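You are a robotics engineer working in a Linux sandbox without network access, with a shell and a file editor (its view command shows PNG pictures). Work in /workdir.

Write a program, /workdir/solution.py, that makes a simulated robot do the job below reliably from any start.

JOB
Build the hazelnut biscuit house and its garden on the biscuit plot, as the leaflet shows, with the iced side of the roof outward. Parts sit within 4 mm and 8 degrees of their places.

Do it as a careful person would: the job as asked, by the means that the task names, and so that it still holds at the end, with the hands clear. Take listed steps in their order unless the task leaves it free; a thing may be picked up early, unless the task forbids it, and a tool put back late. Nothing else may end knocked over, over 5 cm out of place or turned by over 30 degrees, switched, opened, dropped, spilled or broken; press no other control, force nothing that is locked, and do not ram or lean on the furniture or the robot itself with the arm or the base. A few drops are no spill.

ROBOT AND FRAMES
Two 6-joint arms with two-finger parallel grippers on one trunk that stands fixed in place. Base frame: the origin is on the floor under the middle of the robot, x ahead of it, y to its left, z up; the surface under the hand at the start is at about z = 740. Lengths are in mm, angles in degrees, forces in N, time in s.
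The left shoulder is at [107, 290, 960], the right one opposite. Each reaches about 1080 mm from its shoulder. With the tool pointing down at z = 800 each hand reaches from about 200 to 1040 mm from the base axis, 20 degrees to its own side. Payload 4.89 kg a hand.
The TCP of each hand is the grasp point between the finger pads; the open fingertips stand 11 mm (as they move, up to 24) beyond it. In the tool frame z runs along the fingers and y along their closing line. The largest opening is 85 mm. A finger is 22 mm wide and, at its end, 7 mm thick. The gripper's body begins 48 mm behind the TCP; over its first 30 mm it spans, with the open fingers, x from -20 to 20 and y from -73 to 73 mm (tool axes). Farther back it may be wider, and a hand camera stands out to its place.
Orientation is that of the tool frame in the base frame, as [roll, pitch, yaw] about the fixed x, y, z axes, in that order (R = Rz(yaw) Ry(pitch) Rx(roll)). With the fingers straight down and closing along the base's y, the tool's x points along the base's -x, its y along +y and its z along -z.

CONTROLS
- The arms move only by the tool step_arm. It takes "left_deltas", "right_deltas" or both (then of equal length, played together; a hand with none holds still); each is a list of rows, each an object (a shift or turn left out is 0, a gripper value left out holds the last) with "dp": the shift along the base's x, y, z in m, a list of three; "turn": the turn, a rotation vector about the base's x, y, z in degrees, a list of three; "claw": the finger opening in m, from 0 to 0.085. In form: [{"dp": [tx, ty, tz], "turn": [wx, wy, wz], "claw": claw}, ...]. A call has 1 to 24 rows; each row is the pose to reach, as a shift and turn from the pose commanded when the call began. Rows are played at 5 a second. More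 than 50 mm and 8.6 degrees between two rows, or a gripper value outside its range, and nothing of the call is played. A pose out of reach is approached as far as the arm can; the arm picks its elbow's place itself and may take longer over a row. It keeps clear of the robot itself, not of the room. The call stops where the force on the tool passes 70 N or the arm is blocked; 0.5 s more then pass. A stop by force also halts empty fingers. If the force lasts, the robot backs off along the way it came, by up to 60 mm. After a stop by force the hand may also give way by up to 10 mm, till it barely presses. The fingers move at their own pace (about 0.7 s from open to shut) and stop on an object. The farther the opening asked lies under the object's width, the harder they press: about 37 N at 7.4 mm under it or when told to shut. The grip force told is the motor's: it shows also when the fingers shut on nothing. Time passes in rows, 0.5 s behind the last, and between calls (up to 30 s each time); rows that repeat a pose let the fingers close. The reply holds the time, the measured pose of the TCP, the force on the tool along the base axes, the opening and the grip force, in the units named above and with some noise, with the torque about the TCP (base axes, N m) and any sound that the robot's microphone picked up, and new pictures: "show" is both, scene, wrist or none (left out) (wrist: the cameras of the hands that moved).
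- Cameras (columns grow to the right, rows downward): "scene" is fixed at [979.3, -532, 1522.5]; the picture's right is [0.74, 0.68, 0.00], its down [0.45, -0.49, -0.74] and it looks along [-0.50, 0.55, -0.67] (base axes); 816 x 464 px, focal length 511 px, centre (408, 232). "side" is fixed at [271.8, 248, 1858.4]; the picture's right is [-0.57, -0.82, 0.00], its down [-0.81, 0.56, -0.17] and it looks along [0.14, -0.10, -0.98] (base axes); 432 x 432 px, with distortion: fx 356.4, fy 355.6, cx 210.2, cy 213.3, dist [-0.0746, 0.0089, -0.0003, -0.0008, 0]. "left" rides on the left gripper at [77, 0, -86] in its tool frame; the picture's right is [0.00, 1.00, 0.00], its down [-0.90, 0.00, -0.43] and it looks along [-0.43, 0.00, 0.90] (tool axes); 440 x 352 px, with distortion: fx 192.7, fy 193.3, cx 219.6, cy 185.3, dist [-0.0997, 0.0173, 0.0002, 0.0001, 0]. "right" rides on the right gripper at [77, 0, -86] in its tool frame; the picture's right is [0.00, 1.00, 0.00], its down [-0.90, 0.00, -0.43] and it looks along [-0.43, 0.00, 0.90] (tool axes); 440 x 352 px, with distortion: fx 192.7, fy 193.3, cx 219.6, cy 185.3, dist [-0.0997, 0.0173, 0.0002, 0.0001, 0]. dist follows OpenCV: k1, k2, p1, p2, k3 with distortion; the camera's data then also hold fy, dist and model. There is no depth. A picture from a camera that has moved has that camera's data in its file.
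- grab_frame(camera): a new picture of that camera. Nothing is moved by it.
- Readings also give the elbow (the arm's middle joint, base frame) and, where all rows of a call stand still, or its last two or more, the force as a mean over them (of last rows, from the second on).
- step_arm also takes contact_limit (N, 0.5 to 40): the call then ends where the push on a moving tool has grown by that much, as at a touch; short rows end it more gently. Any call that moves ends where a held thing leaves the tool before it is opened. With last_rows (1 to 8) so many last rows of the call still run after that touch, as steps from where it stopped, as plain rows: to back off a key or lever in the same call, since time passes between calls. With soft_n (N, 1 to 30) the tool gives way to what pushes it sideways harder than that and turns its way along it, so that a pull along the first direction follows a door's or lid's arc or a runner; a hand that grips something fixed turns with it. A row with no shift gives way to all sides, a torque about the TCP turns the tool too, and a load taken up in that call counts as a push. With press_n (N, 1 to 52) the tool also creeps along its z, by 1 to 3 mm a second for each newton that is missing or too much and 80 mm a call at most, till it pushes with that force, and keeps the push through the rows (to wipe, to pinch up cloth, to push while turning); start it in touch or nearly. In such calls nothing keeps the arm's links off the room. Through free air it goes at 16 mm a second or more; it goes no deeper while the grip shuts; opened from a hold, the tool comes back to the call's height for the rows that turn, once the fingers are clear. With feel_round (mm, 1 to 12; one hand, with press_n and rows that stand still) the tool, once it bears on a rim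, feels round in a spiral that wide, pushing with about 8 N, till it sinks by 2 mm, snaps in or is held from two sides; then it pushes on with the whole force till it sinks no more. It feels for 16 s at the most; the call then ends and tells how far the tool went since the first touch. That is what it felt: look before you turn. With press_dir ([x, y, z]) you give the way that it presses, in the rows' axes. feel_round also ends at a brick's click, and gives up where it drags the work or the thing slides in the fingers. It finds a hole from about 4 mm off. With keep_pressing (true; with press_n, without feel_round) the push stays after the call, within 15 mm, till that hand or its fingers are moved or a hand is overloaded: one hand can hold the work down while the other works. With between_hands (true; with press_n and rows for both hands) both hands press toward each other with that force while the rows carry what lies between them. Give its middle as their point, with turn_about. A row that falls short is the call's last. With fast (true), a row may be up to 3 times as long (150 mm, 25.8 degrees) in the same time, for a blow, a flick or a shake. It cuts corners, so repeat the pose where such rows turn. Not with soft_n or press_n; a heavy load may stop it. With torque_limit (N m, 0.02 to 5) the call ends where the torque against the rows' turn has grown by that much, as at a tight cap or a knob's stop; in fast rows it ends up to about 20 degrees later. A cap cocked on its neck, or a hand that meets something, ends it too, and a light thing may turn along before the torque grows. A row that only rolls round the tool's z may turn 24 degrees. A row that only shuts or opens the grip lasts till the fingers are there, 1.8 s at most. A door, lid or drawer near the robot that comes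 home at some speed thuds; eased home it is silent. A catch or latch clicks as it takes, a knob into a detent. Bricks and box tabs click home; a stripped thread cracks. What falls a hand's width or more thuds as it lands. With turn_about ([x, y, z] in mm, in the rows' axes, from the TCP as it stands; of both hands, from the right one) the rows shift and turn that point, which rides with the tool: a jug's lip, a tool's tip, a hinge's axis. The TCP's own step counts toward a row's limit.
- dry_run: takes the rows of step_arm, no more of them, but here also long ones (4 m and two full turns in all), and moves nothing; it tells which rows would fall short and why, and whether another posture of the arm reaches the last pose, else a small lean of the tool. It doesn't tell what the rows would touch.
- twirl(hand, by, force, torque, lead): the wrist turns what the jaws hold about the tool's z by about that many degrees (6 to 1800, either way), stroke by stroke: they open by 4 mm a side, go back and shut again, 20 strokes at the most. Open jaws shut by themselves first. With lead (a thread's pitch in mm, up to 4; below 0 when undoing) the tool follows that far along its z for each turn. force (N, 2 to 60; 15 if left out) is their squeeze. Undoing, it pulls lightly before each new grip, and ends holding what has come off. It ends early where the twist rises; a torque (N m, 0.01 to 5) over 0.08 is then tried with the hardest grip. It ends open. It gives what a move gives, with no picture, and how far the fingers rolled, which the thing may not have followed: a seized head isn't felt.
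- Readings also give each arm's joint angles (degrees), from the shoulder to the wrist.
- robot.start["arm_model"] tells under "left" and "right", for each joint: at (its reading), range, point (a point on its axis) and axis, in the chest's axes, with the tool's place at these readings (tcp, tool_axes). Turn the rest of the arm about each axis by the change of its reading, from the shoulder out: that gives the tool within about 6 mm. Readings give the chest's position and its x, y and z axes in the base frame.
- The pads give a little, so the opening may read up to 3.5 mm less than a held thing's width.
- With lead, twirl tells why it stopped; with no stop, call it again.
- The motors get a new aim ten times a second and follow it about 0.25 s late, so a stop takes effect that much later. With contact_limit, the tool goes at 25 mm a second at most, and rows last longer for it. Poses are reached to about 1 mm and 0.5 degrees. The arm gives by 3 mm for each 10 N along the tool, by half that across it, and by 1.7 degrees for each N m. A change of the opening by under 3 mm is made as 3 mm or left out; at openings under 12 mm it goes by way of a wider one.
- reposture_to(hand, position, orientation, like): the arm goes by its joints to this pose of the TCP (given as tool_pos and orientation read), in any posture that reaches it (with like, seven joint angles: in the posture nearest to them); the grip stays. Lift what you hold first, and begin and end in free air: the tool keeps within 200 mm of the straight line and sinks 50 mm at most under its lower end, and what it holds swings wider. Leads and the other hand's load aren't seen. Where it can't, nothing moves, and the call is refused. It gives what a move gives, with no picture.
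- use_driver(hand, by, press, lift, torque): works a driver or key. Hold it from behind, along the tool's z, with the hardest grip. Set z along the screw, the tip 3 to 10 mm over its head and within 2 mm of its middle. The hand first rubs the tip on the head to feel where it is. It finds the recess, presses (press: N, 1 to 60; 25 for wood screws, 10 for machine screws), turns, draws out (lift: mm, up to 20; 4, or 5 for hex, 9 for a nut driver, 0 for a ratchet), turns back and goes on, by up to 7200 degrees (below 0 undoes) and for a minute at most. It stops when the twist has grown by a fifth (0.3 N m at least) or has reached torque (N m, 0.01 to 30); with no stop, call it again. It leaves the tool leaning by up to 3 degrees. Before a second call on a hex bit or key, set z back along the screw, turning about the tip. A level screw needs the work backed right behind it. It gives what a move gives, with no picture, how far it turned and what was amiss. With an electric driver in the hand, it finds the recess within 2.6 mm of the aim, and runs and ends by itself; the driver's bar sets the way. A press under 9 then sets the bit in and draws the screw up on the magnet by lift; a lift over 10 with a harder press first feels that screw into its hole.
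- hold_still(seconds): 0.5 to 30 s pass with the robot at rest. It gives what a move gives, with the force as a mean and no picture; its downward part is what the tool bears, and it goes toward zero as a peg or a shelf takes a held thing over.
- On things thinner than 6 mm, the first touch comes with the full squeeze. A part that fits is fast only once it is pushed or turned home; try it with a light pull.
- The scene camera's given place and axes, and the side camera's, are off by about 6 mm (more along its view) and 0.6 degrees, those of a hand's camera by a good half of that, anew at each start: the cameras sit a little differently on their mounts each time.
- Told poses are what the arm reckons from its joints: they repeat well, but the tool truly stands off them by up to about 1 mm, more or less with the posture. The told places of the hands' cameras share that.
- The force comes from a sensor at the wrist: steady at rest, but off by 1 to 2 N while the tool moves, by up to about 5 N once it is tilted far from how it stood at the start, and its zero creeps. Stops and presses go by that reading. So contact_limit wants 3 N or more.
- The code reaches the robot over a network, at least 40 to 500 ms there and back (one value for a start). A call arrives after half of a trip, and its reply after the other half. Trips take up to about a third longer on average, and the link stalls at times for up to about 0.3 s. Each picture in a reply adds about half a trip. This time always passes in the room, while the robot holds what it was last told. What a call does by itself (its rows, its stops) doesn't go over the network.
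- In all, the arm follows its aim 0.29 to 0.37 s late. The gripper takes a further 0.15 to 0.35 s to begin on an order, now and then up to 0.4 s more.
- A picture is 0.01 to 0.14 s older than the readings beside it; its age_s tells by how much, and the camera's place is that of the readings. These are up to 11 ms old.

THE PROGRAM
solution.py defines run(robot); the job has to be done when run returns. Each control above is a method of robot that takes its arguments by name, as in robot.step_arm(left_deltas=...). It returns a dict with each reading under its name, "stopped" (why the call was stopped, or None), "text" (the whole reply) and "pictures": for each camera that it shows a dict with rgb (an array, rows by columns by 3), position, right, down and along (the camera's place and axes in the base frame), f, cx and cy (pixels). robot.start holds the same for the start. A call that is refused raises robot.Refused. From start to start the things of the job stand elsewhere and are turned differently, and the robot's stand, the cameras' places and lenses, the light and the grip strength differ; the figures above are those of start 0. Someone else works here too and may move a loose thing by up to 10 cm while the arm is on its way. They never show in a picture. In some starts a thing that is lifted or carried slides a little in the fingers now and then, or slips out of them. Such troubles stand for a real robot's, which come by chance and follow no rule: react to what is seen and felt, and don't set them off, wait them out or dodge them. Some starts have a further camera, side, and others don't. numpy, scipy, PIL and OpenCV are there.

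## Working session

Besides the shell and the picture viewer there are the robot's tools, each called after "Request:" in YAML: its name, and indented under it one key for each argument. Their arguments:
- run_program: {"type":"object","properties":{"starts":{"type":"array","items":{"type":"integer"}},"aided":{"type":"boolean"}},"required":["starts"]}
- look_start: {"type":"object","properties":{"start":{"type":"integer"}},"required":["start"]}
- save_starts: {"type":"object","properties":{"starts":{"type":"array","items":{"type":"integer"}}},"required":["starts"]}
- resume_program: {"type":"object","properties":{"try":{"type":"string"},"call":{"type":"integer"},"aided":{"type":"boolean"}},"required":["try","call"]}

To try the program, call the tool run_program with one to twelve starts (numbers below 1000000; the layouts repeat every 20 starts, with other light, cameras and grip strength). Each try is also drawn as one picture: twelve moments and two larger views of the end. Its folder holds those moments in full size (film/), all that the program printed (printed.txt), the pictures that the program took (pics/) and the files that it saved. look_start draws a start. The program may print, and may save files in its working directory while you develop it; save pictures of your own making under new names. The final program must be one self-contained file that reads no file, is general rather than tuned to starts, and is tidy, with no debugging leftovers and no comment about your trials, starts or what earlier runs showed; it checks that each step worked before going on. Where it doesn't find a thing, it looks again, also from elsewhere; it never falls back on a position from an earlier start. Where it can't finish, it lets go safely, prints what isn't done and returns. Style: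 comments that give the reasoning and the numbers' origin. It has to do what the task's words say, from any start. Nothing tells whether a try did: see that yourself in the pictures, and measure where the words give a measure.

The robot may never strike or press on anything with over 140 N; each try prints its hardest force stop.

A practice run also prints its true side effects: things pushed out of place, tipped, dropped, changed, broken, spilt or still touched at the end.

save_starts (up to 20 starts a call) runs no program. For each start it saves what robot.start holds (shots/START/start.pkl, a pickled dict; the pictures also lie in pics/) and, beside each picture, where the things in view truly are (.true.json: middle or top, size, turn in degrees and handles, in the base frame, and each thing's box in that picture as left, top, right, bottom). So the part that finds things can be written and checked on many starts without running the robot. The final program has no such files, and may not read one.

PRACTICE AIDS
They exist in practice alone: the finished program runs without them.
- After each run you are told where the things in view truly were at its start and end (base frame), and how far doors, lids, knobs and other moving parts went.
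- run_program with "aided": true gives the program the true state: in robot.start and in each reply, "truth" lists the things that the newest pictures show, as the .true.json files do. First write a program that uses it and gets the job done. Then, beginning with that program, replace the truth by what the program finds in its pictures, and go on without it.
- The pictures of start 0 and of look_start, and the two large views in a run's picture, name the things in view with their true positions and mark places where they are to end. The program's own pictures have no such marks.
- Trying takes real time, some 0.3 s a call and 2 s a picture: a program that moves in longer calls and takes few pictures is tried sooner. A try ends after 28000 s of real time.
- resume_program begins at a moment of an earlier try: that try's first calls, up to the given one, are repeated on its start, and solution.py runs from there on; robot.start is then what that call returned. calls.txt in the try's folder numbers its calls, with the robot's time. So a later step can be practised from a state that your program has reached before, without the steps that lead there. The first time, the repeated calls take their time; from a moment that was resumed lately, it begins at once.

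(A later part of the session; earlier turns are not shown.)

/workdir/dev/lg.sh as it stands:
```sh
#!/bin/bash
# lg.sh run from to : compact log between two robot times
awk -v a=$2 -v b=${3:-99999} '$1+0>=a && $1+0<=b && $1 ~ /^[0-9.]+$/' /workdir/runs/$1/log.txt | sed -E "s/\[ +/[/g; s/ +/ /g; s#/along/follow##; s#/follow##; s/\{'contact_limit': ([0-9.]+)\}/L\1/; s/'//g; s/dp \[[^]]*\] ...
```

```bash
cd /workdir/dev; cat parts/40_arm.py parts/70_move.py
```

```text
# ----------------------------------------------------------------------------- the arms

DOWN = frame(axes=np.diag([-1.0, 1.0, -1.0]))
CAMERA = frame((77, 0, -86), np.array([[0, 1, 0], [-0.9026, 0, -0.4306], [-0.4306, 0, 0.9026]]).T)
ROW_TIME = 0.2
TURN_SPEED = 40.0       # degrees a second, just under the 8.6 that a row may turn


class Trouble(Exception):
    """A step went wrong in a way that looking and trying again may mend."""


class Stuck(Exception):
    """Trying again has not helped."""


class Astray(Trouble):
    """A part is no longer where it was believed to be; `body` is that belief."""

    def __init__(self, why, body):
        super().__init__(why)
        self.body = body


def stance_poses(stances):
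    """Tool poses of stances: place, lean (a level rotation vector) and heading."""
    stances = np.atleast_2d(stances)
    zero = np.zeros(len(stances))
    spin = (Rotation.from_rotvec(np.c_[stances[:, 3:5], zero], degrees=True)
            * Rotation.from_rotvec(np.c_[zero, zero, stances[:, 5]], degrees=True))
    poses = np.tile(np.eye(4), (len(stances), 1, 1))
    poses[:, :3, :3], poses[:, :3, 3] = spin.as_matrix() @ DOWN[:3, :3], stances[:, :3]
    return poses


def paced(stances, speed):
    """Rows along a line of stances: easing in and out, and slow at bends, which the arm would cut."""
    def lengths(line):
        steps = np.diff(line, axis=0)
        spin = np.linalg.norm(steps[:, 3:5], axis=1) + abs(steps[:, 5])
        return steps, np.maximum(np.linalg.norm(steps[:, :3], axis=1), spin * speed / TURN_SPEED)

    def resampled(line, marks, at):
        return np.array([np.interp(at, marks, column) for column in line.T]).T

    stances = np.asarray(stances, float)
    run = np.append(0, np.cumsum(lengths(stances)[1] + 1e-6))
    dense = resampled(stances, run, np.linspace(0, run[-1], int(run[-1] / 3) + 3))
    steps, length = lengths(dense)
    heading = steps[:, :3] / np.maximum(length, 1e-6)[:, None]
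    bend = np.linalg.norm(np.diff(heading, axis=0), axis=1)
    limit = np.minimum(speed, np.r_[30, 60 / np.maximum(bend, 1e-3), 30])
    run = np.append(0, np.cumsum(length))
    limit = np.sqrt(np.min(limit[None] ** 2 + 2 * 500 * abs(run[:, None] - run[None]), axis=1))
    time = np.append(0, np.cumsum(2 * length / (limit[1:] + limit[:-1]) + 1e-9))
    return list(stance_poses(resampled(dense, time, np.linspace(0, time[-1], int(time[-1] / ROW_TIME) + 2)[1:])))


class Hand:
    """One arm with its gripper and camera.  All moves are reckoned from the measured pose."""

    def __init__(self, robot, side, readings):
        self.robot, self.side, self.readings = robot, side, readings
        self.sign = 1 if side == "left" else -1
        self.mount, self.tint = np.eye(4), np.zeros(2)
        self.load = None                            # the held part, posed in the tool frame
        self.home, self.firmness = None, 0.0        # the pose at which it was gripped, and the squeeze then
        model = robot.start["arm_model"][side]
        self.real = [k for k, axis in enumerate(model["axis"]) if any(axis)]
        self.at, self.ranges, self.pivots, self.axes = (
            np.array(model[key], float)[self.real] for key in ("at", "range", "point", "axis"))
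        self.chest = frame(readings["chest position"], np.array(readings["chest axes"], float).T)
        self.tool = frame(model["tcp"], np.array(model["tool_axes"], float).T)
        self.rest = stance_poses([350, 430 * self.sign, TABLE + 360, 0, 0, 0])[0]
        self.resting = self.figure(self.reach(self.rest))

    @property
    def pose(self):
        axes = Rotation.from_euler("xyz", self.readings[self.side + "_orientation"], degrees=True).as_matrix()
        return frame(self.readings[self.side + "_tool_pos"], axes)

    @property
    def opening(self):
        return self.readings[self.side + "_gripper_width"]

    @property
    def squeeze(self):
        return self.readings[self.side + "_gripper_force"]

    @property
    def joints(self):
        return np.array(self.readings[self.side + "_joint angles"], float)[self.real]

    @property
    def parked(self):
        return np.linalg.norm((self.pose - self.rest)[:3, 3]) < 20

    def chain(self, joints):
        """The tool's pose, and a point on each joint's axis with that axis."""
        pose, pivots, axes = self.chest, [], []
        for pivot, axis, angle in zip(self.pivots, self.axes, joints - self.at):
            pivots.append(carry(pose, pivot))
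            axes.append(pose[:3, :3] @ axis)
            spin = turn(*(axis * angle))
            pose = pose @ frame(pivot - spin[:3, :3] @ pivot, spin[:3, :3])
        return pose @ self.tool, np.array(pivots), np.array(axes)

    def reach(self, pose):
        """Joint angles for a pose in the start's posture, or None."""
        joints = self.at.copy()
        for _ in range(30):
            tool, pivots, axes = self.chain(joints)
            spin = cv2.Rodrigues(pose[:3, :3] @ tool[:3, :3].T)[0].ravel()
            miss = np.append((pose[:3, 3] - tool[:3, 3]) / 300, spin)
            if abs(miss).max() < 0.004:
                joints[5] = (joints[5] + 180) % 360 - 180
                return joints
            slopes = np.hstack([np.cross(axes, tool[:3, 3] - pivots) / 300, axes]).T
            step = np.degrees(np.linalg.solve(slopes.T @ slopes + 1e-3 * np.eye(6), slopes.T @ miss))
            joints = joints + step / max(1.0, abs(step[:5]).max() / 25, abs(step[5]) / 60)
        return None

    def solve(self, pose):
        """Those joint angles, unless they come near a limit.

        The arm is unsteady with the elbow stretched or the wrist's axes in line, and it meets
        itself with the elbow folded or the shoulder far back.
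        """
        joints = self.reach(pose)
        if joints is None or (joints < self.ranges[:, 0] + 2.5).any() or (joints > self.ranges[:, 1] - 2.5).any():
            return None
        return joints if 10 < joints[2] < 152 and 22 < abs(joints[4]) < 158 and joints[1] > -50 else None

    def strain(self, *poses):
        """0 for poses in easy reach, more as the elbow stretches or the last joint nears its stop."""
        joints = [self.solve(pose) for pose in poses]
        if any(angles is None for angles in joints):
            return np.inf
        return max(max(40 - angles[2], 0) / 4 + max(abs(angles[5]) - 150, 0) / 4 for angles in joints)

    def figure(self, joints):
        """Points along the arm from the elbow to the gripper, and points on the gripper."""
        tool, pivots, _ = self.chain(joints)
        corners = [*pivots[2:5], pivots[5] - 100 * tool[:3, 2], pivots[5]]
        links = [np.linspace(a, b, int(np.linalg.norm(b - a) / 35) + 2) for a, b in zip(corners, corners[1:])]
        return np.vstack(links), carry(tool, gripper_points(40)[::5])

    def bodies(self, pose=None):
        """The hand and what it holds."""
        pose = self.pose if pose is None else pose
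        held = [] if self.load is None else [self.load.at(pose @ self.load.pose)]
        return held + [Body("hand", shape, pose) for shape in gripper_shapes(round(self.opening))]

    def stance(self, pose=None):
        """A pose as a stance, its heading counted so that the last joint stays off its stop."""
        joints = self.joints if pose is None else self.solve(pose)
        if joints is None:
            raise Trouble("out of reach")
        pose = self.pose if pose is None else pose
        axis = np.cross([0, 0, 1], -pose[:3, 2])
        lean = unit(axis) * np.degrees(np.arctan2(np.linalg.norm(axis), -pose[2, 2]))
        level = turn(*-lean) @ pose @ DOWN
        heading, near = np.degrees(np.arctan2(level[1, 0], level[0, 0])), self.sign * (joints[5] - joints[0])
        return np.r_[pose[:3, 3], lean[:2], near + (heading - near + 180) % 360 - 180]

    @property
    def held(self):
        return self.load.at(self.pose @ self.load.pose)

    @property
    def depth(self):
        """How far the held part reaches up between the fingers."""
        points = carry(self.load.pose, self.load.shape.points)
        return fingertip(self.opening) - points[abs(points[:, 0]) < 14, 2].min(initial=20.0)

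    def rows(self, poses, claw=None):
        steps = [between(self.pose, pose) for pose in poses]
        grip = {} if claw is None else {"claw": min(float(claw), 85.0) / 1000}
        return {self.side + "_deltas": [{"dp": (by / 1000).tolist(), "turn": spin.tolist(), **grip}
                                        for by, spin in steps]}

    def gets_through(self, poses):
        """Whether the robot would take these poses without meeting itself."""
        poses = [poses[round(k)] for k in np.linspace(0, len(poses) - 1, min(len(poses), 24))]
        return "fall short" not in self.robot.dry_run(**self.rows(poses))["text"]

    def follow(self, poses, claw=None, **options):
        """Plays rows; False if a touch or an overload ended them."""
        for first in range(0, len(poses), 24):
            try:
                self.readings.update(self.robot.step_arm(**self.rows(poses[first:first + 24], claw), **options))
            except self.robot.Refused as refusal:
                raise Trouble(f"a move was refused ({refusal})") from refusal
            stopped = self.readings["stopped"]
            if self.load is not None and ("left the tool" in str(stopped) or self.squeeze < (self.firmness - 1) / 5):
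                body, self.load = self.held, None
                raise Astray(f"the {body.kind} slipped out of the fingers", body)
            if stopped:
                return False
        return True

    def along(self, stances, speed, claw=None):
        rows = paced(stances, speed)
        if not self.follow(rows + rows[-1:], claw):
            done = np.argmin([np.linalg.norm(np.hstack(between(self.pose, row))) for row in rows])
            self.follow(rows[:done][::-1][:8])
            raise Trouble("the arm was stopped on its way")
        if np.linalg.norm(between(self.pose, rows[-1])[0]) > 6:
            raise Trouble("the arm fell short")

    def straight(self, *poses, speed=100.0, claw=None):
        self.along([self.stance()] + [self.stance(pose) for pose in poses], speed, claw)

    def feel(self, *legs, limit=4.0):
        """Goes straight to each (pose, speed) till it touches something; True if it got through untouched.

        A stop takes 0.3 s and the arm pushes back with 3.3 N a millimetre, so each 10 mm/s
        may add 10 N to the limit.
        """
        rows = [self.pose]
        for goal, speed in legs:
            start = rows[-1]
            by, spin = between(start, goal)
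            count = int(max(np.linalg.norm(by) / (speed * ROW_TIME), np.linalg.norm(spin) / 2)) + 1
            rows += [moved(start, by * k / count, spin * k / count) for k in range(1, count + 1)]
        return self.follow(rows[1:], contact_limit=limit)

    def fingers(self, claw):
        self.load = None
        for _ in range(3):                          # a part that the pads touch and lose ends the call early
            if self.follow([self.pose] * 2, claw):
                return

    def view(self, picture=None):
        picture = picture or self.robot.grab_frame(camera=self.side)["pictures"][self.side]
        return View(picture, self.mount, [(self.pose, self.opening)], self.tint)


def viewpoint(target, distance, heading=0.0, lean=(0, 0), above=18.0):
    """The tool pose that has a target in the clear upper part of its camera's picture."""
    pose = stance_poses([0, 0, 0, *lean, heading])[0]
    sight = carry(pose @ CAMERA @ turn(above), [0, 0, distance])
    return moved(pose, np.asarray(target) - sight)


# ----------------------------------------------------------------------------- both arms together

LINK_RADIUS = 55.0


def apart(figure, other_figure):
    """The least gap between two arms, or between an arm and the other's gripper."""
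    (links, gripper), (other_links, other_gripper) = figure, other_figure
    return min(cdist(links, other_links).min() - LINK_RADIUS, cdist(links, other_gripper).min(),
               cdist(other_links, gripper).min()) - LINK_RADIUS


class Arms:
    """As a rule one arm works while the other is parked; where both are out, every way is checked against the other."""

    def __init__(self, robot):
        readings = dict(robot.start)
        self.robot, self.scene = robot, Scene()
        self.hands = [Hand(robot, side, readings) for side in ("right", "left")]

    def other(self, hand):
        return self.hands[hand is self.hands[0]]

    def elbow_room(self, hand, pose):
        """How far an arm at a pose would be from the other one as that stands now."""
        joints, other = hand.reach(pose), self.other(hand)
        return -np.inf if joints is None else apart(hand.figure(joints), other.figure(other.joints))

    def way(self, hand, pose, claw=None, room=25.0):
        """A way for an empty hand over all that stands on the table and round the other arm, or None."""
        other, opening, obstacles = self.other(hand), max(hand.opening, claw or 0), self.scene.obstacles()
        start, goal = hand.stance(), hand.stance(pose)
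        if other.parked:
            return obstacles.free_way(start, goal, opening)
        near = self.scene.among(other.bodies())
        least = min(8.0, near.clearance(hand.pose, opening) - 1)
        room = min(room, self.elbow_room(hand, hand.pose) - 3, self.elbow_room(hand, pose) - 3)
        closer = min(start, goal, key=lambda stance: np.linalg.norm(stance[:3] - other.pose[:3, 3]))
        back, home = -stance_poses(closer)[0, :3, 2], np.array([0, 150 * hand.sign, 50])
        for detour in (0 * UP, 100 * back, 120 * UP, home, 200 * back, home + (-120, 0, 50), home + (120, 0, 50)):
            via = closer + np.append(detour, (0, 0, 0))
            way = np.vstack([obstacles.free_way(start, via, opening), obstacles.free_way(via, goal, opening)])
            poses = paced(way, 100)
            if (hand.solve(stance_poses(via)[0]) is not None
                    and all(near.clearance(pose, opening) >= least for pose in poses)
                    and all(self.elbow_room(hand, pose) >= room for pose in poses) and hand.gets_through(poses)):
                return way
        return None

    def travel(self, hand, pose, claw=None):
        way = self.way(hand, pose, claw)
        if way is None:
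            raise Trouble("one arm is in the other's way")
        hand.along(way, 200, claw)

    def park(self, hand):
        """Takes an empty hand away to its own side; if the other one bars the way, that goes first."""
        other = self.other(hand)
        if hand.load is None and not hand.parked:
            if other.load is None and not other.parked and self.way(hand, hand.rest, 85) is None:
                self.travel(other, other.rest, 85)
            self.travel(hand, hand.rest, 85)

    def bring(self, hand, pose):
        self.park(self.other(hand))
        hand.along(self.scene.obstacles().low_way(hand, pose), 120)

    def back_off(self, hand):
        """Draws an empty hand back along its fingers and up, away from whatever lies about them."""
        back, room = hand.pose @ shift(z=-45), min(25.0, self.elbow_room(hand, hand.pose))
        poses = [pose for pose in (back, moved(back, 40 * UP))
                 if hand.solve(pose) is not None and self.elbow_room(hand, pose) >= room]
        if hand.pose[2, 3] < TABLE + 220 and poses and hand.gets_through(poses):
            hand.straight(*poses, speed=60)

    def usable(self, hand, pose, opening, obstacles, gap):
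        joints = hand.solve(pose)
        if joints is None or obstacles.clearance(pose, opening) < gap:
            return False
        figure = hand.figure(joints)
        return obstacles.arm_clear(figure[0]) and apart(figure, self.other(hand).resting) > 25
```

```bash
cd /workdir/dev; W=200 ./lg.sh 030_start1 269 310 | grep -v "w 7[89]" | head -30; echo; W=200 ./lg.sh 030_start1 1081 1200 | head -40
```

```text
 271.4 #128 l fingers/follow 2 -> [488.9 34.8 777.9] [-180. 0.1 -162.7] F [0.2 0.4 -0.6] w 65.2 0.0 stopped in row 2 (left hand): the held thing left the tool; the commanded pose is now the measured o
 273.5 #129 l fingers/follow 2 -> [488.9 34.8 778.1] [-180. 0.1 -162.7] F [0.3 0.5 -0.4] w 65.2 0.0 
 276.2 #131 l fingers/follow 2 -> [488.9 34.8 778.1] [-180. 0.1 -162.7] F [0.4 0.2 -0.7] w 63.3 0.0 
 279.3 #133 l fingers/follow 2 -> [489. 34.8 778.1] [-180. 0.1 -162.7] F [0.4 0.4 -0.7] w 63.3 0.2 
 282.4 #135 l fingers/follow 2 -> [488.9 34.8 778.1] [-180. 0.1 -162.7] F [0.4 0.6 -0.8] w 63.3 0.0 
 285.5 #137 l fingers/follow 2 -> [489. 34.8 778.1] [-180. 0.1 -162.7] F [0.3 0.3 -0.5] w 62.3 0.2 
 288.6 #139 l fingers/follow 2 -> [489. 34.8 778.1] [-180. 0.1 -162.7] F [0.1 0.6 -0.5] w 62.3 0.1 
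 291.8 #141 l fingers/follow 2 -> [488.9 34.8 778.1] [-180. 0.1 -162.7] F [0.2 0.3 -0.5] w 62.3 0.0 
 294.9 #143 l fingers/follow 2 -> [489. 34.8 778.1] [-180. 0.1 -162.7] F [0.4 0.6 -0.6] w 62.3 0.1 
 298.0 #145 l fingers/follow 2 -> [488.9 34.8 778.2] [-180. 0.1 -162.7] F [0.2 0.6 -0.7] w 61.2 0.1 
 302.7 !!!!! TROUBLE the wall was not gripped
 302.7 NOTE Right wall: the wall was not gripped.
 305.3 ===== right wall
 305.3 #150 l along/follow 15 -> [350.2 429.4 1099.5] [179.9 0. -180. ] F [0.4 -0.1 0. ] w 85.1 0.2 

 1081.4 #537 picture 70 right find/look_about/views/view
 1081.4 #538 r along/follow 20 -> [278.5 58.1 803. ] [-150.4 -19.4 75. ] F [0.1 2.3 1.9] w 85.1 0.1 
 1086.3 #539 picture 71 right find/look_about/views/view
 1086.3 #540 r along/follow 16 -> [326.1 141. 821.9] [-145. 2.8 131. ] F [0.5 1.2 -0.7] w 85.1 0.1 
 1090.4 #541 picture 72 right find/look_about/views/view
 1090.4 #542 r along/follow 15 -> [278. 177.4 837. ] [-157.6 18.2 173. ] F [0.3 0.1 -0.7] w 85.1 0.0 
 1093.8 !!!!! TROUBLE the arm fell short
 1093.8 NOTE Door: the arm fell short.
 1093.8 #544 r along/follow 20 -> [349.8 -430. 1100.3] [-179.9 -0.1 -179.8] F [0.2 1.6 0. ] w 85.1 0.1 
 1098.7 #545 l along/follow 12 -> [433.9 123.1 941.7] [180. 0. 179.8] F [0.5 -0.6 0.3] w 85.1 0.0 
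 1101.9 #546 picture 73 left find/look_about/views/view
 1101.9 #547 l along/follow 7 -> [495.2 62.5 903.1] [157.8 -20.5 -175.8] F [0.2 -0.2 0.3] w 85.1 0.1 
 1104.2 #548 picture 74 left find/look_about/views/view
 1104.2 #549 l along/follow 8 -> [495.8 184.2 902.2] [-157.9 -20.9 176. ] F [0. -1.6 -1.8] w 85.1 0.1 
 1106.7 #550 picture 75 left find/look_about/views/view
 1106.7 #551 l along/follow 15 -> [351.5 160.8 938.6] [177.1 29.6 129.3] F [1.2 -0.4 -0.3] w 85.1 0.0 
 1110.6 #552 picture 76 left find/look_about/views/view
 1110.6 #553 l along/follow 14 -> [366.9 56.1 931.5] [157.5 21. 175.7] F [0.5 0.3 1.1] w 85.1 0.1 
 1114.3 #554 picture 77 left find/look_about/views/view
 1114.3 #555 l along/follow 7 -> [306.9 144.8 835.7] [-179.6 0. 179.8] F [0.8 -0.7 0.2] w 85.1 0.1 
 1121.7 #556 picture 78 left find/look_about/views/view
 1121.7 #557 l along/follow 20 -> [299.2 196.6 823.7] [145.5 5.5 -81.5] F [0.9 -1.4 -1.3] w 85.1 0.1 
 1126.6 #558 picture 79 left find/look_about/views/view
 1126.6 #559 l along/follow 24 -> [286.7 154.9 868.2] [-163.9 12.3 139.5] F [-0.3 -0.1 -0.4] w 85.1 0.0 
 1132.3 #560 l along/follow 3 -> [285.8 153. 870.9] [-166.2 16.1 131.9] F [-0.7 -0.1 -0.7] w 85.1 0.0 
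 1133.6 #561 picture 80 left find/look_about/views/view
 1133.6 #562 l along/follow 14 -> [213. 104.9 825.4] [152.5 4.7 89.9] F [0.5 -0.5 1.2] w 85.1 0.1 
 1136.7 !!!!! TROUBLE the arm fell short
 1136.7 NOTE Door: the arm fell short.
 1136.7 #564 l along/follow 9 -> [192.6 108.5 905.5] [152.5 4.7 89.9] F [-0.3 -0.5 0.4] w 85.1 0.1 
 1139.4 #565 l along/follow 18 -> [433.7 123.3 941.7] [-179.9 -0.2 -180. ] F [-0.3 -0.5 -0.6] w 85.1 0.1 
 1143.9 #566 picture 81 left find/look_about/views/view
 1143.9 #567 l along/follow 7 -> [519.4 123.5 896.1] [-179.9 -29.9 179.9] F [0.1 -0.5 -1.4] w 85.1 0.0 
 1146.2 #568 picture 82 left find/look_about/views/view
 1146.2 #569 l along/follow 8 -> [434.3 214.2 917.5] [-150.2 0.3 180. ] F [-0.4 -1. -1.4] w 85.1 0.0 
 1148.7 #570 picture 83 left find/look_about/views/view
 1148.7 #571 l along/follow 8 -> [337.3 123.6 938.2] [-179.5 29.7 -179.6] F [0.5 0.2 1.8] w 85.1 0.1 
 1151.2 #572 picture 84 left find/look_about/views/view
 1151.2 #573 l along/follow 8 -> [433.6 32.8 917.4] [149.8 0.2 179.7] F [0.7 0.1 1.2] w 85.1 0.0 
 1153.7 #574 picture 85 left find/look_about/views/view
```

```bash
cd /workdir/dev; cat parts/10_geo.py parts/50_plan.py
```

```text
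import collections
import functools
import itertools

import cv2
import numpy as np
from scipy.ndimage import maximum_filter
from scipy.spatial.distance import cdist
from scipy.spatial.transform import Rotation

# ----------------------------------------------------------------------------- frames

UP = np.array([0, 0, 1.0])


def frame(position=(0, 0, 0), axes=None):
    pose = np.eye(4)
    pose[:3, 3] = position
    if axes is not None:
        pose[:3, :3] = axes
    return pose


def shift(x=0.0, y=0.0, z=0.0):
    return frame((x, y, z))


def turn(x=0.0, y=0.0, z=0.0):
    """The frame of a rotation vector in degrees."""
    return frame(axes=cv2.Rodrigues(np.radians([x, y, z]).astype(float))[0])


def nudge(step):
    """The frame of a six-vector: shift, then rotation vector."""
    return shift(*step[:3]) @ turn(*step[3:])


def inverse(pose):
    return frame(-pose[:3, 3] @ pose[:3, :3], pose[:3, :3].T)


def carry(pose, points):
    return np.asarray(points, float) @ pose[:3, :3].T + pose[:3, 3]


def between(start, goal):
    """Shift and rotation vector, along the outer axes, that take one pose to another."""
    spin = Rotation.from_matrix(goal[:3, :3] @ start[:3, :3].T).as_rotvec(degrees=True)
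    return goal[:3, 3] - start[:3, 3], spin


def moved(pose, by, spin=(0, 0, 0)):
    return frame(pose[:3, 3] + by, turn(*spin)[:3, :3] @ pose[:3, :3])


def levelled(pose, height):
    return shift(*pose[:2, 3], height) @ turn(z=np.degrees(np.arctan2(pose[1, 0], pose[0, 0])))


def unit(vectors):
    return vectors / np.maximum(np.linalg.norm(vectors, axis=-1, keepdims=True), 1e-9)


def grid(*axes):
    return np.stack(np.meshgrid(*axes, indexing="ij"), -1).reshape(-1, len(axes)).astype(float)


def span(limit, step):
    count = int(round(limit / step))
    return np.arange(-count, count + 1) * step


def lookup(image, points):
    """Bilinear samples of an image at (column, row) points of any shape."""
    flat = np.asarray(points, np.float32).reshape(-1, 2)
    padded = np.vstack([flat, np.zeros((1024 - len(flat) % 1024, 2), np.float32)])
    values = cv2.remap(image, padded.reshape(-1, 1024, 2), None, cv2.INTER_LINEAR,
                       borderMode=cv2.BORDER_REPLICATE)
    return values.reshape(len(padded), -1)[:len(flat)].reshape(points.shape[:-1] + image.shape[2:])


# ----------------------------------------------------------------------------- shapes

PANEL = np.array([[1, 0, 0], [0, 0, -1], [0, 1, 0]], float)    # outline in x-z, thickness along y


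class Shape:
    """A prism: an outline with holes, drawn out from `low` to `high`."""

    MARGIN = 40

    def __init__(self, loops, low, high, colour=None, axes=np.eye(3), pitch=3.0):
        self.colour, self.low, self.high, self.axes = colour, low, high, axes
        self.loops = []
        for index, loop in enumerate(loops):
            loop = np.array(loop, float)
            anticlockwise = cv2.contourArea(loop.astype(np.float32), True) > 0
            self.loops.append(loop if anticlockwise == (index == 0) else loop[::-1])
        self.starts = np.vstack(self.loops)
        self.sides = np.vstack([np.roll(loop, -1, 0) - loop for loop in self.loops])
        self.least = np.append(self.starts.min(0), low)
        self.most = np.append(self.starts.max(0), high)
        self.centre = axes @ (self.least + self.most) / 2
        self.radius = np.linalg.norm(self.most - self.least) / 2
        self._make_field()
        self._make_edges(pitch)

    def _make_field(self):
        """Signed distance to the outline, in half millimetre cells."""
        self.corner = self.least[:2] - self.MARGIN
        size = np.ceil((self.most[:2] + self.MARGIN - self.corner) * 2).astype(int)
        mask = np.zeros(size[::-1], np.uint8)
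        cv2.fillPoly(mask, [np.round((loop - self.corner) * 32).astype(np.int32) for loop in self.loops],
                     1, shift=4)
        outside, inside = (cv2.distanceTransform(m, cv2.DIST_L2, 5) for m in (1 - mask, mask))
        self.field = np.where(mask > 0, 1 - inside, outside).astype(np.float32) / 2

    def _make_edges(self, pitch):
        """Points along all edges, each with its direction and the normals of its two faces."""
        def stations(length):
            count = max(1, round(length / pitch))
            return (np.arange(count) + 0.5) / count

        up, rows = np.array([0, 0, 1.0]), []
        for loop in self.loops:
            sides = np.roll(loop, -1, 0) - loop
            normals = unit(np.c_[sides[:, 1], -sides[:, 0], np.zeros(len(loop))])
            for start, side, normal, before in zip(loop, sides, normals, np.roll(normals, 1, 0)):
                for share in stations(np.linalg.norm(side)):
                    for height, face in ((self.low, -up), (self.high, up)):
                        rows.append([[*(start + share * side), height], unit(np.append(side, 0)), face, normal])
                if np.cross(before, normal)[2] > 0.05:
                    for share in stations(self.high - self.low):
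                        rows.append([[*start, self.low + share * (self.high - self.low)], up, before, normal])
        self.points, self.tangents, self.normals_a, self.normals_b = np.swapaxes(rows, 0, 1) @ self.axes.T
        flat = grid(*(a + stations(b - a) * (b - a) for a, b in zip(self.least[:2], self.most[:2])))
        flat = flat[self.outline_distance(flat) < -1]
        levels = self.low + stations((self.high - self.low) / 2.5) * (self.high - self.low)
        self.core = np.vstack([np.c_[flat, np.full(len(flat), z)] for z in levels]) @ self.axes.T

    def outline_distance(self, flat):
        return lookup(self.field, (flat - self.corner) * 2)

    def distance(self, points):
        """Signed distance to the solid; it levels off at MARGIN."""
        local = points @ self.axes
        across = self.outline_distance(local[..., :2])
        along = np.maximum(self.low - local[..., 2], local[..., 2] - self.high)
        return (np.hypot(np.maximum(across, 0), np.maximum(along, 0))
                + np.minimum(np.maximum(across, along), 0))

    def ray_hits(self, origin, rays):
        """How far each ray runs till it meets the solid, inf where it misses."""
        origin, rays = origin @ self.axes, rays @ self.axes
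        depth = np.full(len(rays), np.inf)
        with np.errstate(divide="ignore", invalid="ignore"):
            a, b = ((bound - origin)[:, None] / rays.T.copy() for bound in (self.least, self.most))
            enter, leave = np.minimum(a, b), np.maximum(a, b)
            near = np.flatnonzero(np.maximum(enter.max(0), 0) < leave.min(0))
            if not len(near):
                return depth
            rays, enter, leave = rays[near, :2], enter[2, near], leave[2, near]
            on_cap = self.outline_distance(origin[:2] + np.clip(enter, -1e4, 1e4)[:, None] * rays) < 0
            gap = self.starts - origin[:2]
            skew = rays[:, :1] * self.sides[:, 1] - rays[:, 1:] * self.sides[:, 0]
            run = (gap[:, 0] * self.sides[:, 1] - gap[:, 1] * self.sides[:, 0]) / skew
            share = (gap[:, 0] * rays[:, 1:] - gap[:, 1] * rays[:, :1]) / skew
            on_side = (share >= 0) & (share <= 1) & (run >= np.maximum(enter, 0)[:, None]) & (run <= leave[:, None])
        depth[near] = np.where(on_cap & (enter > 0), enter, np.where(on_side, run, np.inf).min(1))
        return depth


def box(x, y, width, height):
    return [(x + a * width / 2, y + b * height / 2) for a, b in ((-1, -1), (1, -1), (1, 1), (-1, 1))]


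def arc(x, y, radius, degrees):
    return [(x + radius * np.cos(a), y + radius * np.sin(a)) for a in np.radians(degrees)]


def ring(x, y, radius, corners=16):
    return arc(x, y, radius, (np.arange(corners) + 0.5) * 360 / corners)


def panel(right_half, colour, holes=()):
    """A symmetric biscuit panel, 7 mm thick, from the right half of its outline."""
    left_half = [(-x, z) for x, z in right_half[::-1] if x > 0]
    return Shape([list(right_half) + left_half, *holes], -3.5, 3.5, colour, PANEL)


def ball(radius, colour):
    """A sphere's edge points, about a prism that it encloses."""
    shape = Shape([ring(0, 0, 0.7 * radius)], -0.7 * radius, 0.7 * radius, colour)
    normals, others = unit(np.random.default_rng(0).normal(size=(2, 160, 3)))
    shape.points, shape.tangents = radius * normals, unit(np.cross(normals, others))
    aside = 0.25 * np.cross(shape.tangents, normals)
    shape.normals_a, shape.normals_b = unit(normals + aside), unit(normals - aside)
    return shape


def tab(half):
    return [(half - 2, -9), (half, -7), (half, 0)]


# Sizes as measured in rectified hand camera pictures.  A part's z = 0 is the level at which
# it stands on the biscuit (for the roof its middle, for a crown the foot's level).
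GABLE = [(41.9, 0), (43.9, 2), (43.9, 34), (52.1, 34), (52.1, 2), (54.1, 0), (64, 0), (64, 56), (40.6, 79.4),
         (47.7, 86.5), (47.7, 89.3), (40.3, 96.7), (37.5, 96.7), (30.4, 89.6), (0, 120)]
ARCH = np.linspace(0, 75, 6)
SHAPES = {
    "wall": panel(tab(30) + [(62, 0), (62, 65), (52.1, 65), (50.1, 63), (50.1, 33.5), (41.9, 33.5), (41.9, 63),
                             (39.9, 65)], "orange"),
    "doorway gable": panel([(0, 47)] + arc(0, 33, 14, ARCH[::-1]) + [(14, 0)] + GABLE, "orange"),
    "window gable": panel(GABLE, "orange", [ring(0, 64.5, 12.5, 12)]),
    "door": panel(tab(10) + [(14, 0)] + arc(0, 31, 14, ARCH) + [(0, 45)], "dark"),
    "roof": panel([(68, -48.5), (68, 48.5)], "dark", [box(x, 0, 8.8, 16) for x in (-46, 46)]),
    "foot": panel(tab(13) + [(26, 0), (26, 3), (17, 21.5), (21, 21.5), (11.5, 46), (6, 46), (4, 44), (4, 23)],
                  "green"),
    "crown": panel([(4, 24), (4, 2), (6, 0), (26, 0), (26, 3), (17.5, 22), (21.5, 22), (12, 46), (15, 46),
                    (2, 76)], "green"),
    "fence": panel(tab(20) + [(30, 0), (30, 25), (22.5, 32), (15, 25), (7.5, 32), (0, 25)], "orange"),
    "post": Shape([ring(0, 0, 6)], -9, 47, "golden"),
    "roll": Shape([ring(0, 0, 6)], -64, 64, "golden"),
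    "chimney": Shape([box(0, 0, 18, 18)], -9, 121, "pale"),
}
STICK, BALL = Shape([ring(0, 0, 6)], -9, 36, "golden"), ball(6, "orange")
SLOTS = [(-48, 15, 8, 61), (48, 15, 8, 61), (-112, 60, 27, 8), (112, 60, 27, 8), (32, 100, 19, 19),
         (-132, -35, 8, 41), (132, -35, 8, 41), (-85, -100, 41, 8), (85, -100, 41, 8), (-20, -51, 8, 21)]
BISCUIT = Shape([box(0, 0, 300, 240)] + [box(*slot) for slot in SLOTS]
                + [ring(x, -100, 7, 8) for x in (-26, 26)], -10, 0, "biscuit", pitch=4.0)
BOARD = Shape([box(0, 0, 320, 260)], -20, -10, pitch=8.0)


class Body:
    def __init__(self, kind, shape, pose):
        self.kind, self.shape, self.pose = kind, shape, pose

    def at(self, pose):
        return Body(self.kind, self.shape, pose)

    @property
    def centre(self):
        return carry(self.pose, self.shape.centre)

    def distance(self, points):
        return self.shape.distance(carry(inverse(self.pose), points))


def part(kind, pose):
    return Body(kind, SHAPES[kind], pose)


def pieces(bodies):
    """The bodies as a camera sees them: a gate post is a stick with a ball on it."""
    return [piece for body in bodies for piece in (
        [Body("stick", STICK, body.pose), Body("ball", BALL, body.pose @ shift(z=41))]
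        if body.kind == "post" else [body])]


def first_hits(bodies, origin, rays):
    """For each ray the distance to the nearest body, and that body's index (-1 for none)."""
    depths = np.full((len(bodies) + 1, len(rays)), 1e9)
    for body, depth in zip(bodies, depths[1:]):
        sight = body.centre - origin
        near = np.flatnonzero((rays @ sight) ** 2 > sight @ sight - body.shape.radius ** 2)
        if len(near):
            back = inverse(body.pose)
            depth[near] = body.shape.ray_hits(carry(back, origin), rays[near] @ back[:3, :3].T)
    return depths.min(0), depths.argmin(0) - 1


# ----------------------------------------------------------------------------- keeping clear

@functools.lru_cache(64)
def gripper_points(opening):
    """Points on the edges of the hand's boxes, about 9 mm apart."""
    points = []
    for least, most in gripper_boxes(opening):
        axes = [np.linspace(a, b, int((b - a) / 9) + 2) for a, b in zip(least, most)]
        lattice = grid(*axes)
        points.append(lattice[((lattice == least) | (lattice == most)).sum(1) >= 2])
    return np.vstack(points)


class Obstacles:
    """What stands on the table, for testing poses and for planning ways over it."""

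    CELL = 3.0
    CORNER = np.array([0.0, -900.0])

    def __init__(self, bodies, table, boards):
        self.bodies, self.table, self.boards = bodies, table, boards
        self.far = boards[:, 0].max() + 25
        self.points = np.vstack([carry(b.pose, b.shape.points) for b in bodies])

    def leaflet_gap(self, points):
        """The leaflet stands somewhere beyond x = `far`; it leans back 30 degrees and is 270 mm tall."""
        height = points[..., 2] - self.table
        return np.maximum((self.far - points[..., 0]) * 0.866 + height / 2, height - 270)

    def clearance(self, tool, opening):
        """The least gap between the hand and anything else, up to 20 mm; below 0 they overlap."""
        boxes = gripper_boxes(opening)
        corners = carry(tool, np.vstack([grid(*zip(*corners)) for corners in boxes]))
        gap = min(20.0, corners[:, 2].min() - self.table, self.leaflet_gap(corners).min() + 10)
        local = carry(inverse(tool), self.points)
        local = local[(abs(local - (22, 0, -62)) < (100, 90, 108)).all(1)]
        if len(local):
            outside = np.maximum(boxes[:, :1] - local, local - boxes[:, 1:])
            gap = min(gap, (np.linalg.norm(np.maximum(outside, 0), axis=2) + np.minimum(outside.max(2), 0)).min())
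        for body in self.bodies:
            if np.linalg.norm(body.centre - tool[:3, 3]) < body.shape.radius + 130:
                gap = min(gap, body.distance(corners).min())
        return float(gap)

    def arm_clear(self, links):
        # A window sill juts out to within 165 mm of the left rack, 240 mm over the table; its wall is 60 mm farther.
        aside = links[:, 1] - self.boards[:, 1].max() - 55 * (links[:, 2] > self.table + 400)
        if self.leaflet_gap(links).min() < 55 or aside.max() > 98:
            return False
        low = links[links[:, 2] < self.points[:, 2].max() + 65]
        return not len(low) or (low[:, 2].min() > self.table + 70
                                and np.linalg.norm(low[:, None] - self.points[::3], axis=2).min() > 65)

    def cells(self, points):
        index = ((points[..., :2] - self.CORNER) / self.CELL).astype(int)
        return np.clip(index[..., 0], 0, 399), np.clip(index[..., 1], 0, 599)

    def heights(self, margin):
        """The height of the highest thing within a margin of each place."""
        beyond = self.CORNER[0] + np.arange(400) * self.CELL - self.far
        heights = np.tile(self.table + np.clip(beyond * 1.73, 0, 270)[:, None], 600).astype(np.float32)
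< truncated lines 333-344 >
... a cloud of tool points clears the heights, climbing 1 in 1 at most."""
        poses = stance_poses(stances)
        points = cloud @ np.swapaxes(poses[:, :3, :3], 1, 2) + poses[:, None, :3, 3]
        need = stances[:, 2] + np.maximum((heights[self.cells(points)] + gap - points[..., 2]).max(1), 0)
        steps = np.diff(stances, axis=0)
        run = np.append(0, np.cumsum(np.linalg.norm(steps[:, :2], axis=1) + np.linalg.norm(steps[:, 3:], axis=1) / 2))
        raised = stances.copy()
        raised[:, 2] = (need[None] - abs(run[:, None] - run[None])).max(1)
        return raised, points + (raised - stances)[:, None, :3]

    def free_way(self, start, goal, opening):
        """A way for an empty hand: straight, and 20 mm over everything."""
        count = int(np.linalg.norm(goal[:2] - start[:2]) / 8 + np.linalg.norm(goal[3:] - start[3:]) / 4) + 2
        raised, _ = self.over(np.linspace(start, goal, count), gripper_points(opening), self.heights(15), 20)
        return np.vstack([start, raised, goal])

    def margins(self):
        """For each place, how far it lies inside the boards' common outline; there surely is table under that."""
        inside = np.zeros((400, 600), np.uint8)
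        cv2.fillConvexPoly(inside, cv2.convexHull(np.c_[self.cells(self.boards)[::-1]].astype(np.int32)), 1)
        return cv2.distanceTransform(inside, cv2.DIST_L2, 3) * self.CELL

    def hazards(self):
        """For each place, how bad it is if a part falls there: among others, or near the table's edge."""
        return 2.0 * (self.heights(24) > self.table + 32) + 4 * np.exp(-self.margins() / 25)

    def crowding(self, points):
        """For each set of points of a flat part: the level that it would lie at, and how badly it would lie."""
        cells = self.cells(points)
        under = self.heights(0)[cells]
        level = under.max(1)
        hemmed = sum(np.minimum(self.heights(margin)[cells].max(1) - level, 25) for margin in (16, 35)) / 2
        return level, (hemmed + level - np.percentile(under, 35, axis=1) + (level - self.table) / 10
                       + 100 * (self.margins()[cells] == 0).mean(1))

    def low_way(self, hand, pose):
        """A way for a hand with a part: short and low, over the boards and not over other parts.

        A part that slips then only topples where it can be picked up again.  It goes just so
        high that it leaves the fingers before it lands, lest it be dragged along.
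        """
        start, goal = hand.stance(), hand.stance(pose)
        own = thinned(carry(hand.load.pose, hand.load.shape.points), 150)
        cloud = np.vstack([own + (0, 0, max(hand.depth - 10, 3)), gripper_points(hand.opening)])
        heights, hazard = self.heights(8), self.hazards()

        def way(corners, turning, count):
            run = np.append(0, np.cumsum(np.linalg.norm(np.diff(corners, axis=0), axis=1) + 1e-3))
            share = np.linspace(0, 1, count)
            turned = np.clip((share - turning[0]) / (turning[1] - turning[0]), 0, 1)
            stances = start + turned[:, None] * (goal - start)
            stances[:, :2] = np.array([np.interp(share * run[-1], run, c) for c in corners.T]).T
            stances[1:-1, 2] = self.table
            return self.over(stances, cloud, heights, 15)

        def cost(choice):
            stances, points = way(*choice, 36)
            steps, points = np.diff(stances, axis=0), points[1:, :len(own)]
            time = np.maximum(np.linalg.norm(steps[:, :3], axis=1), 4 * np.linalg.norm(steps[:, 3:], axis=1))
            risk = 1 + (points[..., 2].min(1) - self.table) / 40 + hazard[self.cells(points)].mean(1)
            return time @ risk + (stances[0, 2] - start[2] + stances[-1, 2] - goal[2]) * risk.max()

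        lane = unit(stance_poses(start)[0, :2, 0])
        lane *= np.sign(lane @ (goal - start)[:2])
        exits = [start[:2] + lane * length for length in (0, 70, 140, 210)]
        entries = [goal[:2]] + [goal[:2] + offset for radius in (80, 170) for offset in ring(0, 0, radius, 8)]
        ways = [np.array([start[:2], a, b, goal[:2]]) for a in exits for b in entries]
        ways = sorted(ways, key=lambda corners: cost((corners, (0.3, 0.9))))[:7] + ways[:1]
        choices = sorted(itertools.product(ways, [(0, 1), (0.3, 0.9), (0.2, 0.6), (0.5, 1), (0, 0.4)]), key=cost)
        for most, choice in itertools.product((6, 100), choices):
            stances = way(*choice, 140)[0]
            if hand.strain(*stance_poses(stances[::10])) < most:
                return np.vstack([start, stances, goal])
        raise Trouble("there is no way within reach")


# ----------------------------------------------------------------------------- grasps

SHUT_TIP = fingertip(7)
GAPE = 14.0                                 # how much wider than a part the jaws come down on it
RODS = {"post": 12.0, "roll": 12.0, "chimney": 18.0}


class Grasp:
    """A hold on a part: `pose` is the tool's pose in the part's frame, `approach` its way in, in the tool's."""

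    def __init__(self, pose, width, merit, gape=GAPE, approach=(0, 0, 1)):
        self.pose, self.width, self.merit, self.approach = pose, width, merit, np.array(approach, float)
        self.open = min(width + gape, 85.0)

    def turned(self, turning):
        return Grasp(turning @ self.pose, self.width, self.merit, self.open - self.width, self.approach)

    def backed(self, tool, by):
        return tool @ shift(*(-by * self.approach))

    def stand_off(self, kind):
        """How far back along the approach the open fingers are clear of the part."""
        points = carry(inverse(self.pose), SHAPES[kind].points)
        corners = grid([-11, 11], [0], [fingertip(self.width)])
        return (corners @ self.approach).max() - (points[abs(points[:, 0]) < 45] @ self.approach).min() + 8


def from_top(level, offset=0.0, lean=0.0):
    """The tool pose that pinches a standing part by its faces, with the tips at a level."""
    return shift(offset, 0, level) @ turn(y=lean) @ DOWN @ shift(z=-SHUT_TIP)


# Levels of the fingertips on each part, the deepest and so the firmest first.
TIP_LEVELS = {"wall": (28, 35, 42), "doorway gable": (80, 87, 94), "window gable": (80, 87, 94),
              "door": (12, 19, 26), "foot": (8, 15), "crown": (49, 52), "fence": (6, 12), "post": (12, 20, 28),
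              "chimney": (88, 95, 102)}


def placing_grasps(step):
    """The holds by which a part can be put in its place."""
    kind, width = step.kind, RODS.get(step.kind, 7.0)
    if kind == "roll":                              # the tips must stay over the roof's edges
        return [Grasp(turn(y=-90) @ from_top(-4, offset), width, -abs(offset) / 8) for offset in (0, -18, 18, -36, 36)]
    if kind == "roof":                              # only one face is iced, so the camera's side is a choice
        return [Grasp(from_top(48.5 - (30 if step.release is step.place else 16)) @ turn(z=flip), width, 0)
                for flip in (0, 180)]
    return [Grasp(from_top(level, offset, lean), width, -rank - abs(lean) / 6 - abs(offset) / 8)
            for rank, level in enumerate(TIP_LEVELS[kind])
            for offset in ((0, -18, 18) if kind == "wall" else (0,))
            for lean in ((0, -12, 12, -22, 22) if kind == "door" else (0, -12, 12))]


# Opposite edges, as (x, z, x, z), by which a part that lies flat can be pinched.  Gables and roofs
# are wider than the jaws: they are taken with a finger in the doorway, or with its corner in the
# window or the peg holes.  On the firs' slanting edges the 22 mm wide pads bear on the branch tips.
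EDGE_PAIRS = {
    "wall": [(x, -9 * (x < 30), x, 65) for x in (0, 17, 46)],
    "doorway gable": [(14, 16, 64, 16), (0, 41.7, 0, 120)],
    "window gable": [(0, 0, 0, 54.5), (0, 74.5, 0, 120)],
    "roof": [(-41.6, 0, 41.6, 0), (50.4, 0, 68, 0)],
    "door": [(-14, z, 14, z) for z in (8, 18, 28)] + [(0, -9, 0, 45)],
    "foot": [(-26, 1.5, 26, 1.5), (0, -9, 0, 46), (-21, 24, 21, 24)],
    "crown": [(-26, 1.5, 26, 1.5), (0, 0, 0, 76), (-21.5, 25, 21.5, 25), (-15, 49, 15, 49)],
    "fence": [(-30, 12, 30, 12), (0, -9, 0, 32), (15, -9, 15, 32)],
    "post": [(-6, z, 6, z) for z in (-3, 2, 20, 38)],
    "roll": [(-6, z, 6, z) for z in (-50, -25, 25, 50)],
    "chimney": [(-9, z, 9, z) for z in (56, 35, 5)]}


def midplane(kind):
    """Points 2 mm apart in a part's x-z plane."""
    flat = grid(span(70, 2), [0], span(130, 2))
    return flat[SHAPES[kind].distance(flat) < 0]


@functools.lru_cache(None)
def face_pinches(kind):
    """Holds by the faces from all round, for a part that leans or overhangs."""
    flat, grasps = midplane(kind), []
    for angle, offset, depth in itertools.product(range(0, 360, 15), (0, -15, 15, -30, 30), (24, 14)):
        base = frame(flat.mean(0)) @ turn(y=angle)
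        x, _, z = carry(inverse(base), flat).T
        z = z[abs(x - offset) < 11]
        if len(z) and 4 * np.sum(z > z.max() - depth) > 150:            # square millimetres between the pads
            grasps += [Grasp(base @ from_top(z.max() - depth, offset) @ turn(z=flip), RODS.get(kind, 7.0),
                             depth / 10 - abs(offset) / 12 - 2) for flip in (0, 180)]
    return grasps


@functools.lru_cache(None)
def edge_pinches(kind):
    """Holds by opposite edges with the fingers nearly in the part's plane, for one that stands close by another."""
    alone, grasps = Obstacles([part(kind, np.eye(4))], -1e4, np.zeros((1, 3))), []
    for (x1, z1, x2, z2), face, camera, tilt in itertools.product(EDGE_PAIRS[kind], (1, -1), (1, -1), (-65, 65, 90)):
        a, b = np.array([x1, 0, z1], float), np.array([x2, 0, z2], float)
        width, y, z = np.linalg.norm(b - a), camera * unit(b - a), np.array([0, -face, 0.0])
        tool = frame((a + b) / 2, np.c_[np.cross(y, z), y, z]) @ turn(y=tilt) @ shift(z=9 - fingertip(width))
        if min(alone.clearance(tool @ shift(z=-back), min(width + 8, 85)) for back in (0, 12, 25)) > 2:
            grasps.append(Grasp(tool, width, -4, 8))
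    return grasps


@functools.lru_cache(None)
def rescue_grasps(kind):
    """Holds on a fallen part, from which the other hand can take it over."""
    thickness, flat, grasps = RODS.get(kind, 7.0), midplane(kind), []
    alone = Obstacles([part(kind, np.eye(4))], -1e4, np.zeros((1, 3)))
    for x1, z1, x2, z2 in EDGE_PAIRS[kind]:
        a, b = np.array([x1, 0, z1], float), np.array([x2, 0, z2], float)
        width = np.linalg.norm(b - a)
        lever = np.linalg.norm(np.cross(unit(b - a), flat.mean(0) - a)) * len(flat) / 2400    # 1 for a gable
        for face, camera, tilt, spare in itertools.product((1, -1), (1, -1), (0, -30, 30), (1, -2)):
            y, z = camera * unit(b - a), np.array([0, -face, 0.0])
            level = frame((a + b) / 2 + z * (thickness / 2 - spare), np.c_[np.cross(y, z), y, z])
            # Tilted by 30 degrees, a finger dips in with a corner 5.5 mm under its tip's middle, 6 mm aside.
            tool = level @ shift(tilt / 5, 0, -5.5 * bool(tilt)) @ turn(y=tilt) @ shift(z=-fingertip(width))
            gapes = [gape for gape in (GAPE, 10, 6.5, 1.8) if width + gape <= 85
                     and alone.clearance(tool, width + gape) > min(gape / 2 - 1, 1.5)]
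            for gape in gapes[:1] + [gape for gape in gapes[1:] if gape == 6.5]:
                merit = -abs(tilt) / 15 - spare / 3 - lever / 12 - 8 / gape
                grasps.append(Grasp(tool, width, merit, gape, turn(y=tilt)[2, :3]))
    return grasps + face_pinches(kind) + edge_pinches(kind)


def symmetries(body):
    """The turns that leave a part as it was."""
    if body.kind == "roof":
        return [np.eye(4), turn(y=180)]
    if body.kind == "roll":
        return [turn(z=angle) @ flip for angle in range(0, 360, 90) for flip in (np.eye(4), turn(180))]
    return [turn(z=angle) for angle in range(0, 360, {"post": 45, "chimney": 90}.get(body.kind, 180))]


# ----------------------------------------------------------------------------- the leaflet's steps

class Step:
    """A part's place on the plot, and how it gets there.

    It goes in along `way_out`, first touching `entry` mm from `release`, where it is let go.
    """

    def __init__(self, name, kind, place, entry=9.0, way_out=(0, 0, 1), release=None):
        self.name, self.kind, self.place, self.entry = name, kind, place, entry
        self.way_out = unit(np.array(way_out, float))
        self.release = place if release is None else release
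        self.slack = 4.5 if kind == "roof" else 7.0         # how far the jaws open to let go

    def after(self, built):
        """The step as it has to be done once these others are built.

        The second roof panel has no room for a finger under its top edge.  It is set on the pegs
        with that edge 15 mm up (9.5 degrees about the gables' eave corners) and then let down.
        """
        if self.kind != "roof" or not any(step.kind == "roof" for step in built):
            return self
        tipped = self.place @ shift(0, -3.5, -39.1) @ turn(-9.5) @ shift(0, 3.5, 40.3)
        return Step(self.name, self.kind, self.place, 6.0, self.way_out, tipped)


def sits(body, place):
    """Whether a part is at its place; the job allows 4 mm and 8 degrees."""
    _, face, axis = (body.pose[:3, :3] * place[:3, :3]).sum(0)
    face = 1.0 if body.kind in RODS else face if body.kind == "roof" else abs(face)
    axis = abs(axis) if body.kind in ("roof", "roll", "chimney") else axis
    return (min(face, axis) > np.cos(np.radians(7.5))
            and np.linalg.norm(body.centre - carry(place, body.shape.centre)) < 3.7)


def roof_step(name, side):
    """A roof panel lies on the gables' 45 degree edges, its iced face (+y) outward."""
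    place = shift(side * 35.5, 15, 84.5) @ turn(z=-90 * side) @ turn(45) @ shift(y=3.5)
    return Step(name, "roof", place, 12.0, (side, 0, 1))


LENGTHWISE = turn(z=90)
STEPS = [
    Step("left wall", "wall", shift(-48, 15) @ LENGTHWISE), Step("right wall", "wall", shift(48, 15) @ LENGTHWISE),
    Step("doorway gable", "doorway gable", shift(0, -31), 65), Step("window gable", "window gable", shift(0, 61), 65),
    Step("door", "door", shift(-20, -51) @ LENGTHWISE),
    roof_step("left roof panel", -1), roof_step("right roof panel", 1),
    Step("ridge roll", "roll", shift(0, 15, 126) @ turn(90), 0, release=shift(0, 15, 129) @ turn(90)),
    Step("chimney", "chimney", shift(32, 100)),
    Step("left fir foot", "foot", shift(-112, 60)), Step("right fir foot", "foot", shift(112, 60)),
    Step("left fir crown", "crown", shift(-112, 60) @ LENGTHWISE, 46),
    Step("right fir crown", "crown", shift(112, 60) @ LENGTHWISE, 46),
    Step("left side fence", "fence", shift(-132, -35) @ LENGTHWISE),
    Step("right side fence", "fence", shift(132, -35) @ LENGTHWISE),
    Step("left front fence", "fence", shift(-85, -100)), Step("right front fence", "fence", shift(85, -100)),
    Step("left gate post", "post", shift(-26, -100)), Step("right gate post", "post", shift(26, -100))]
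```

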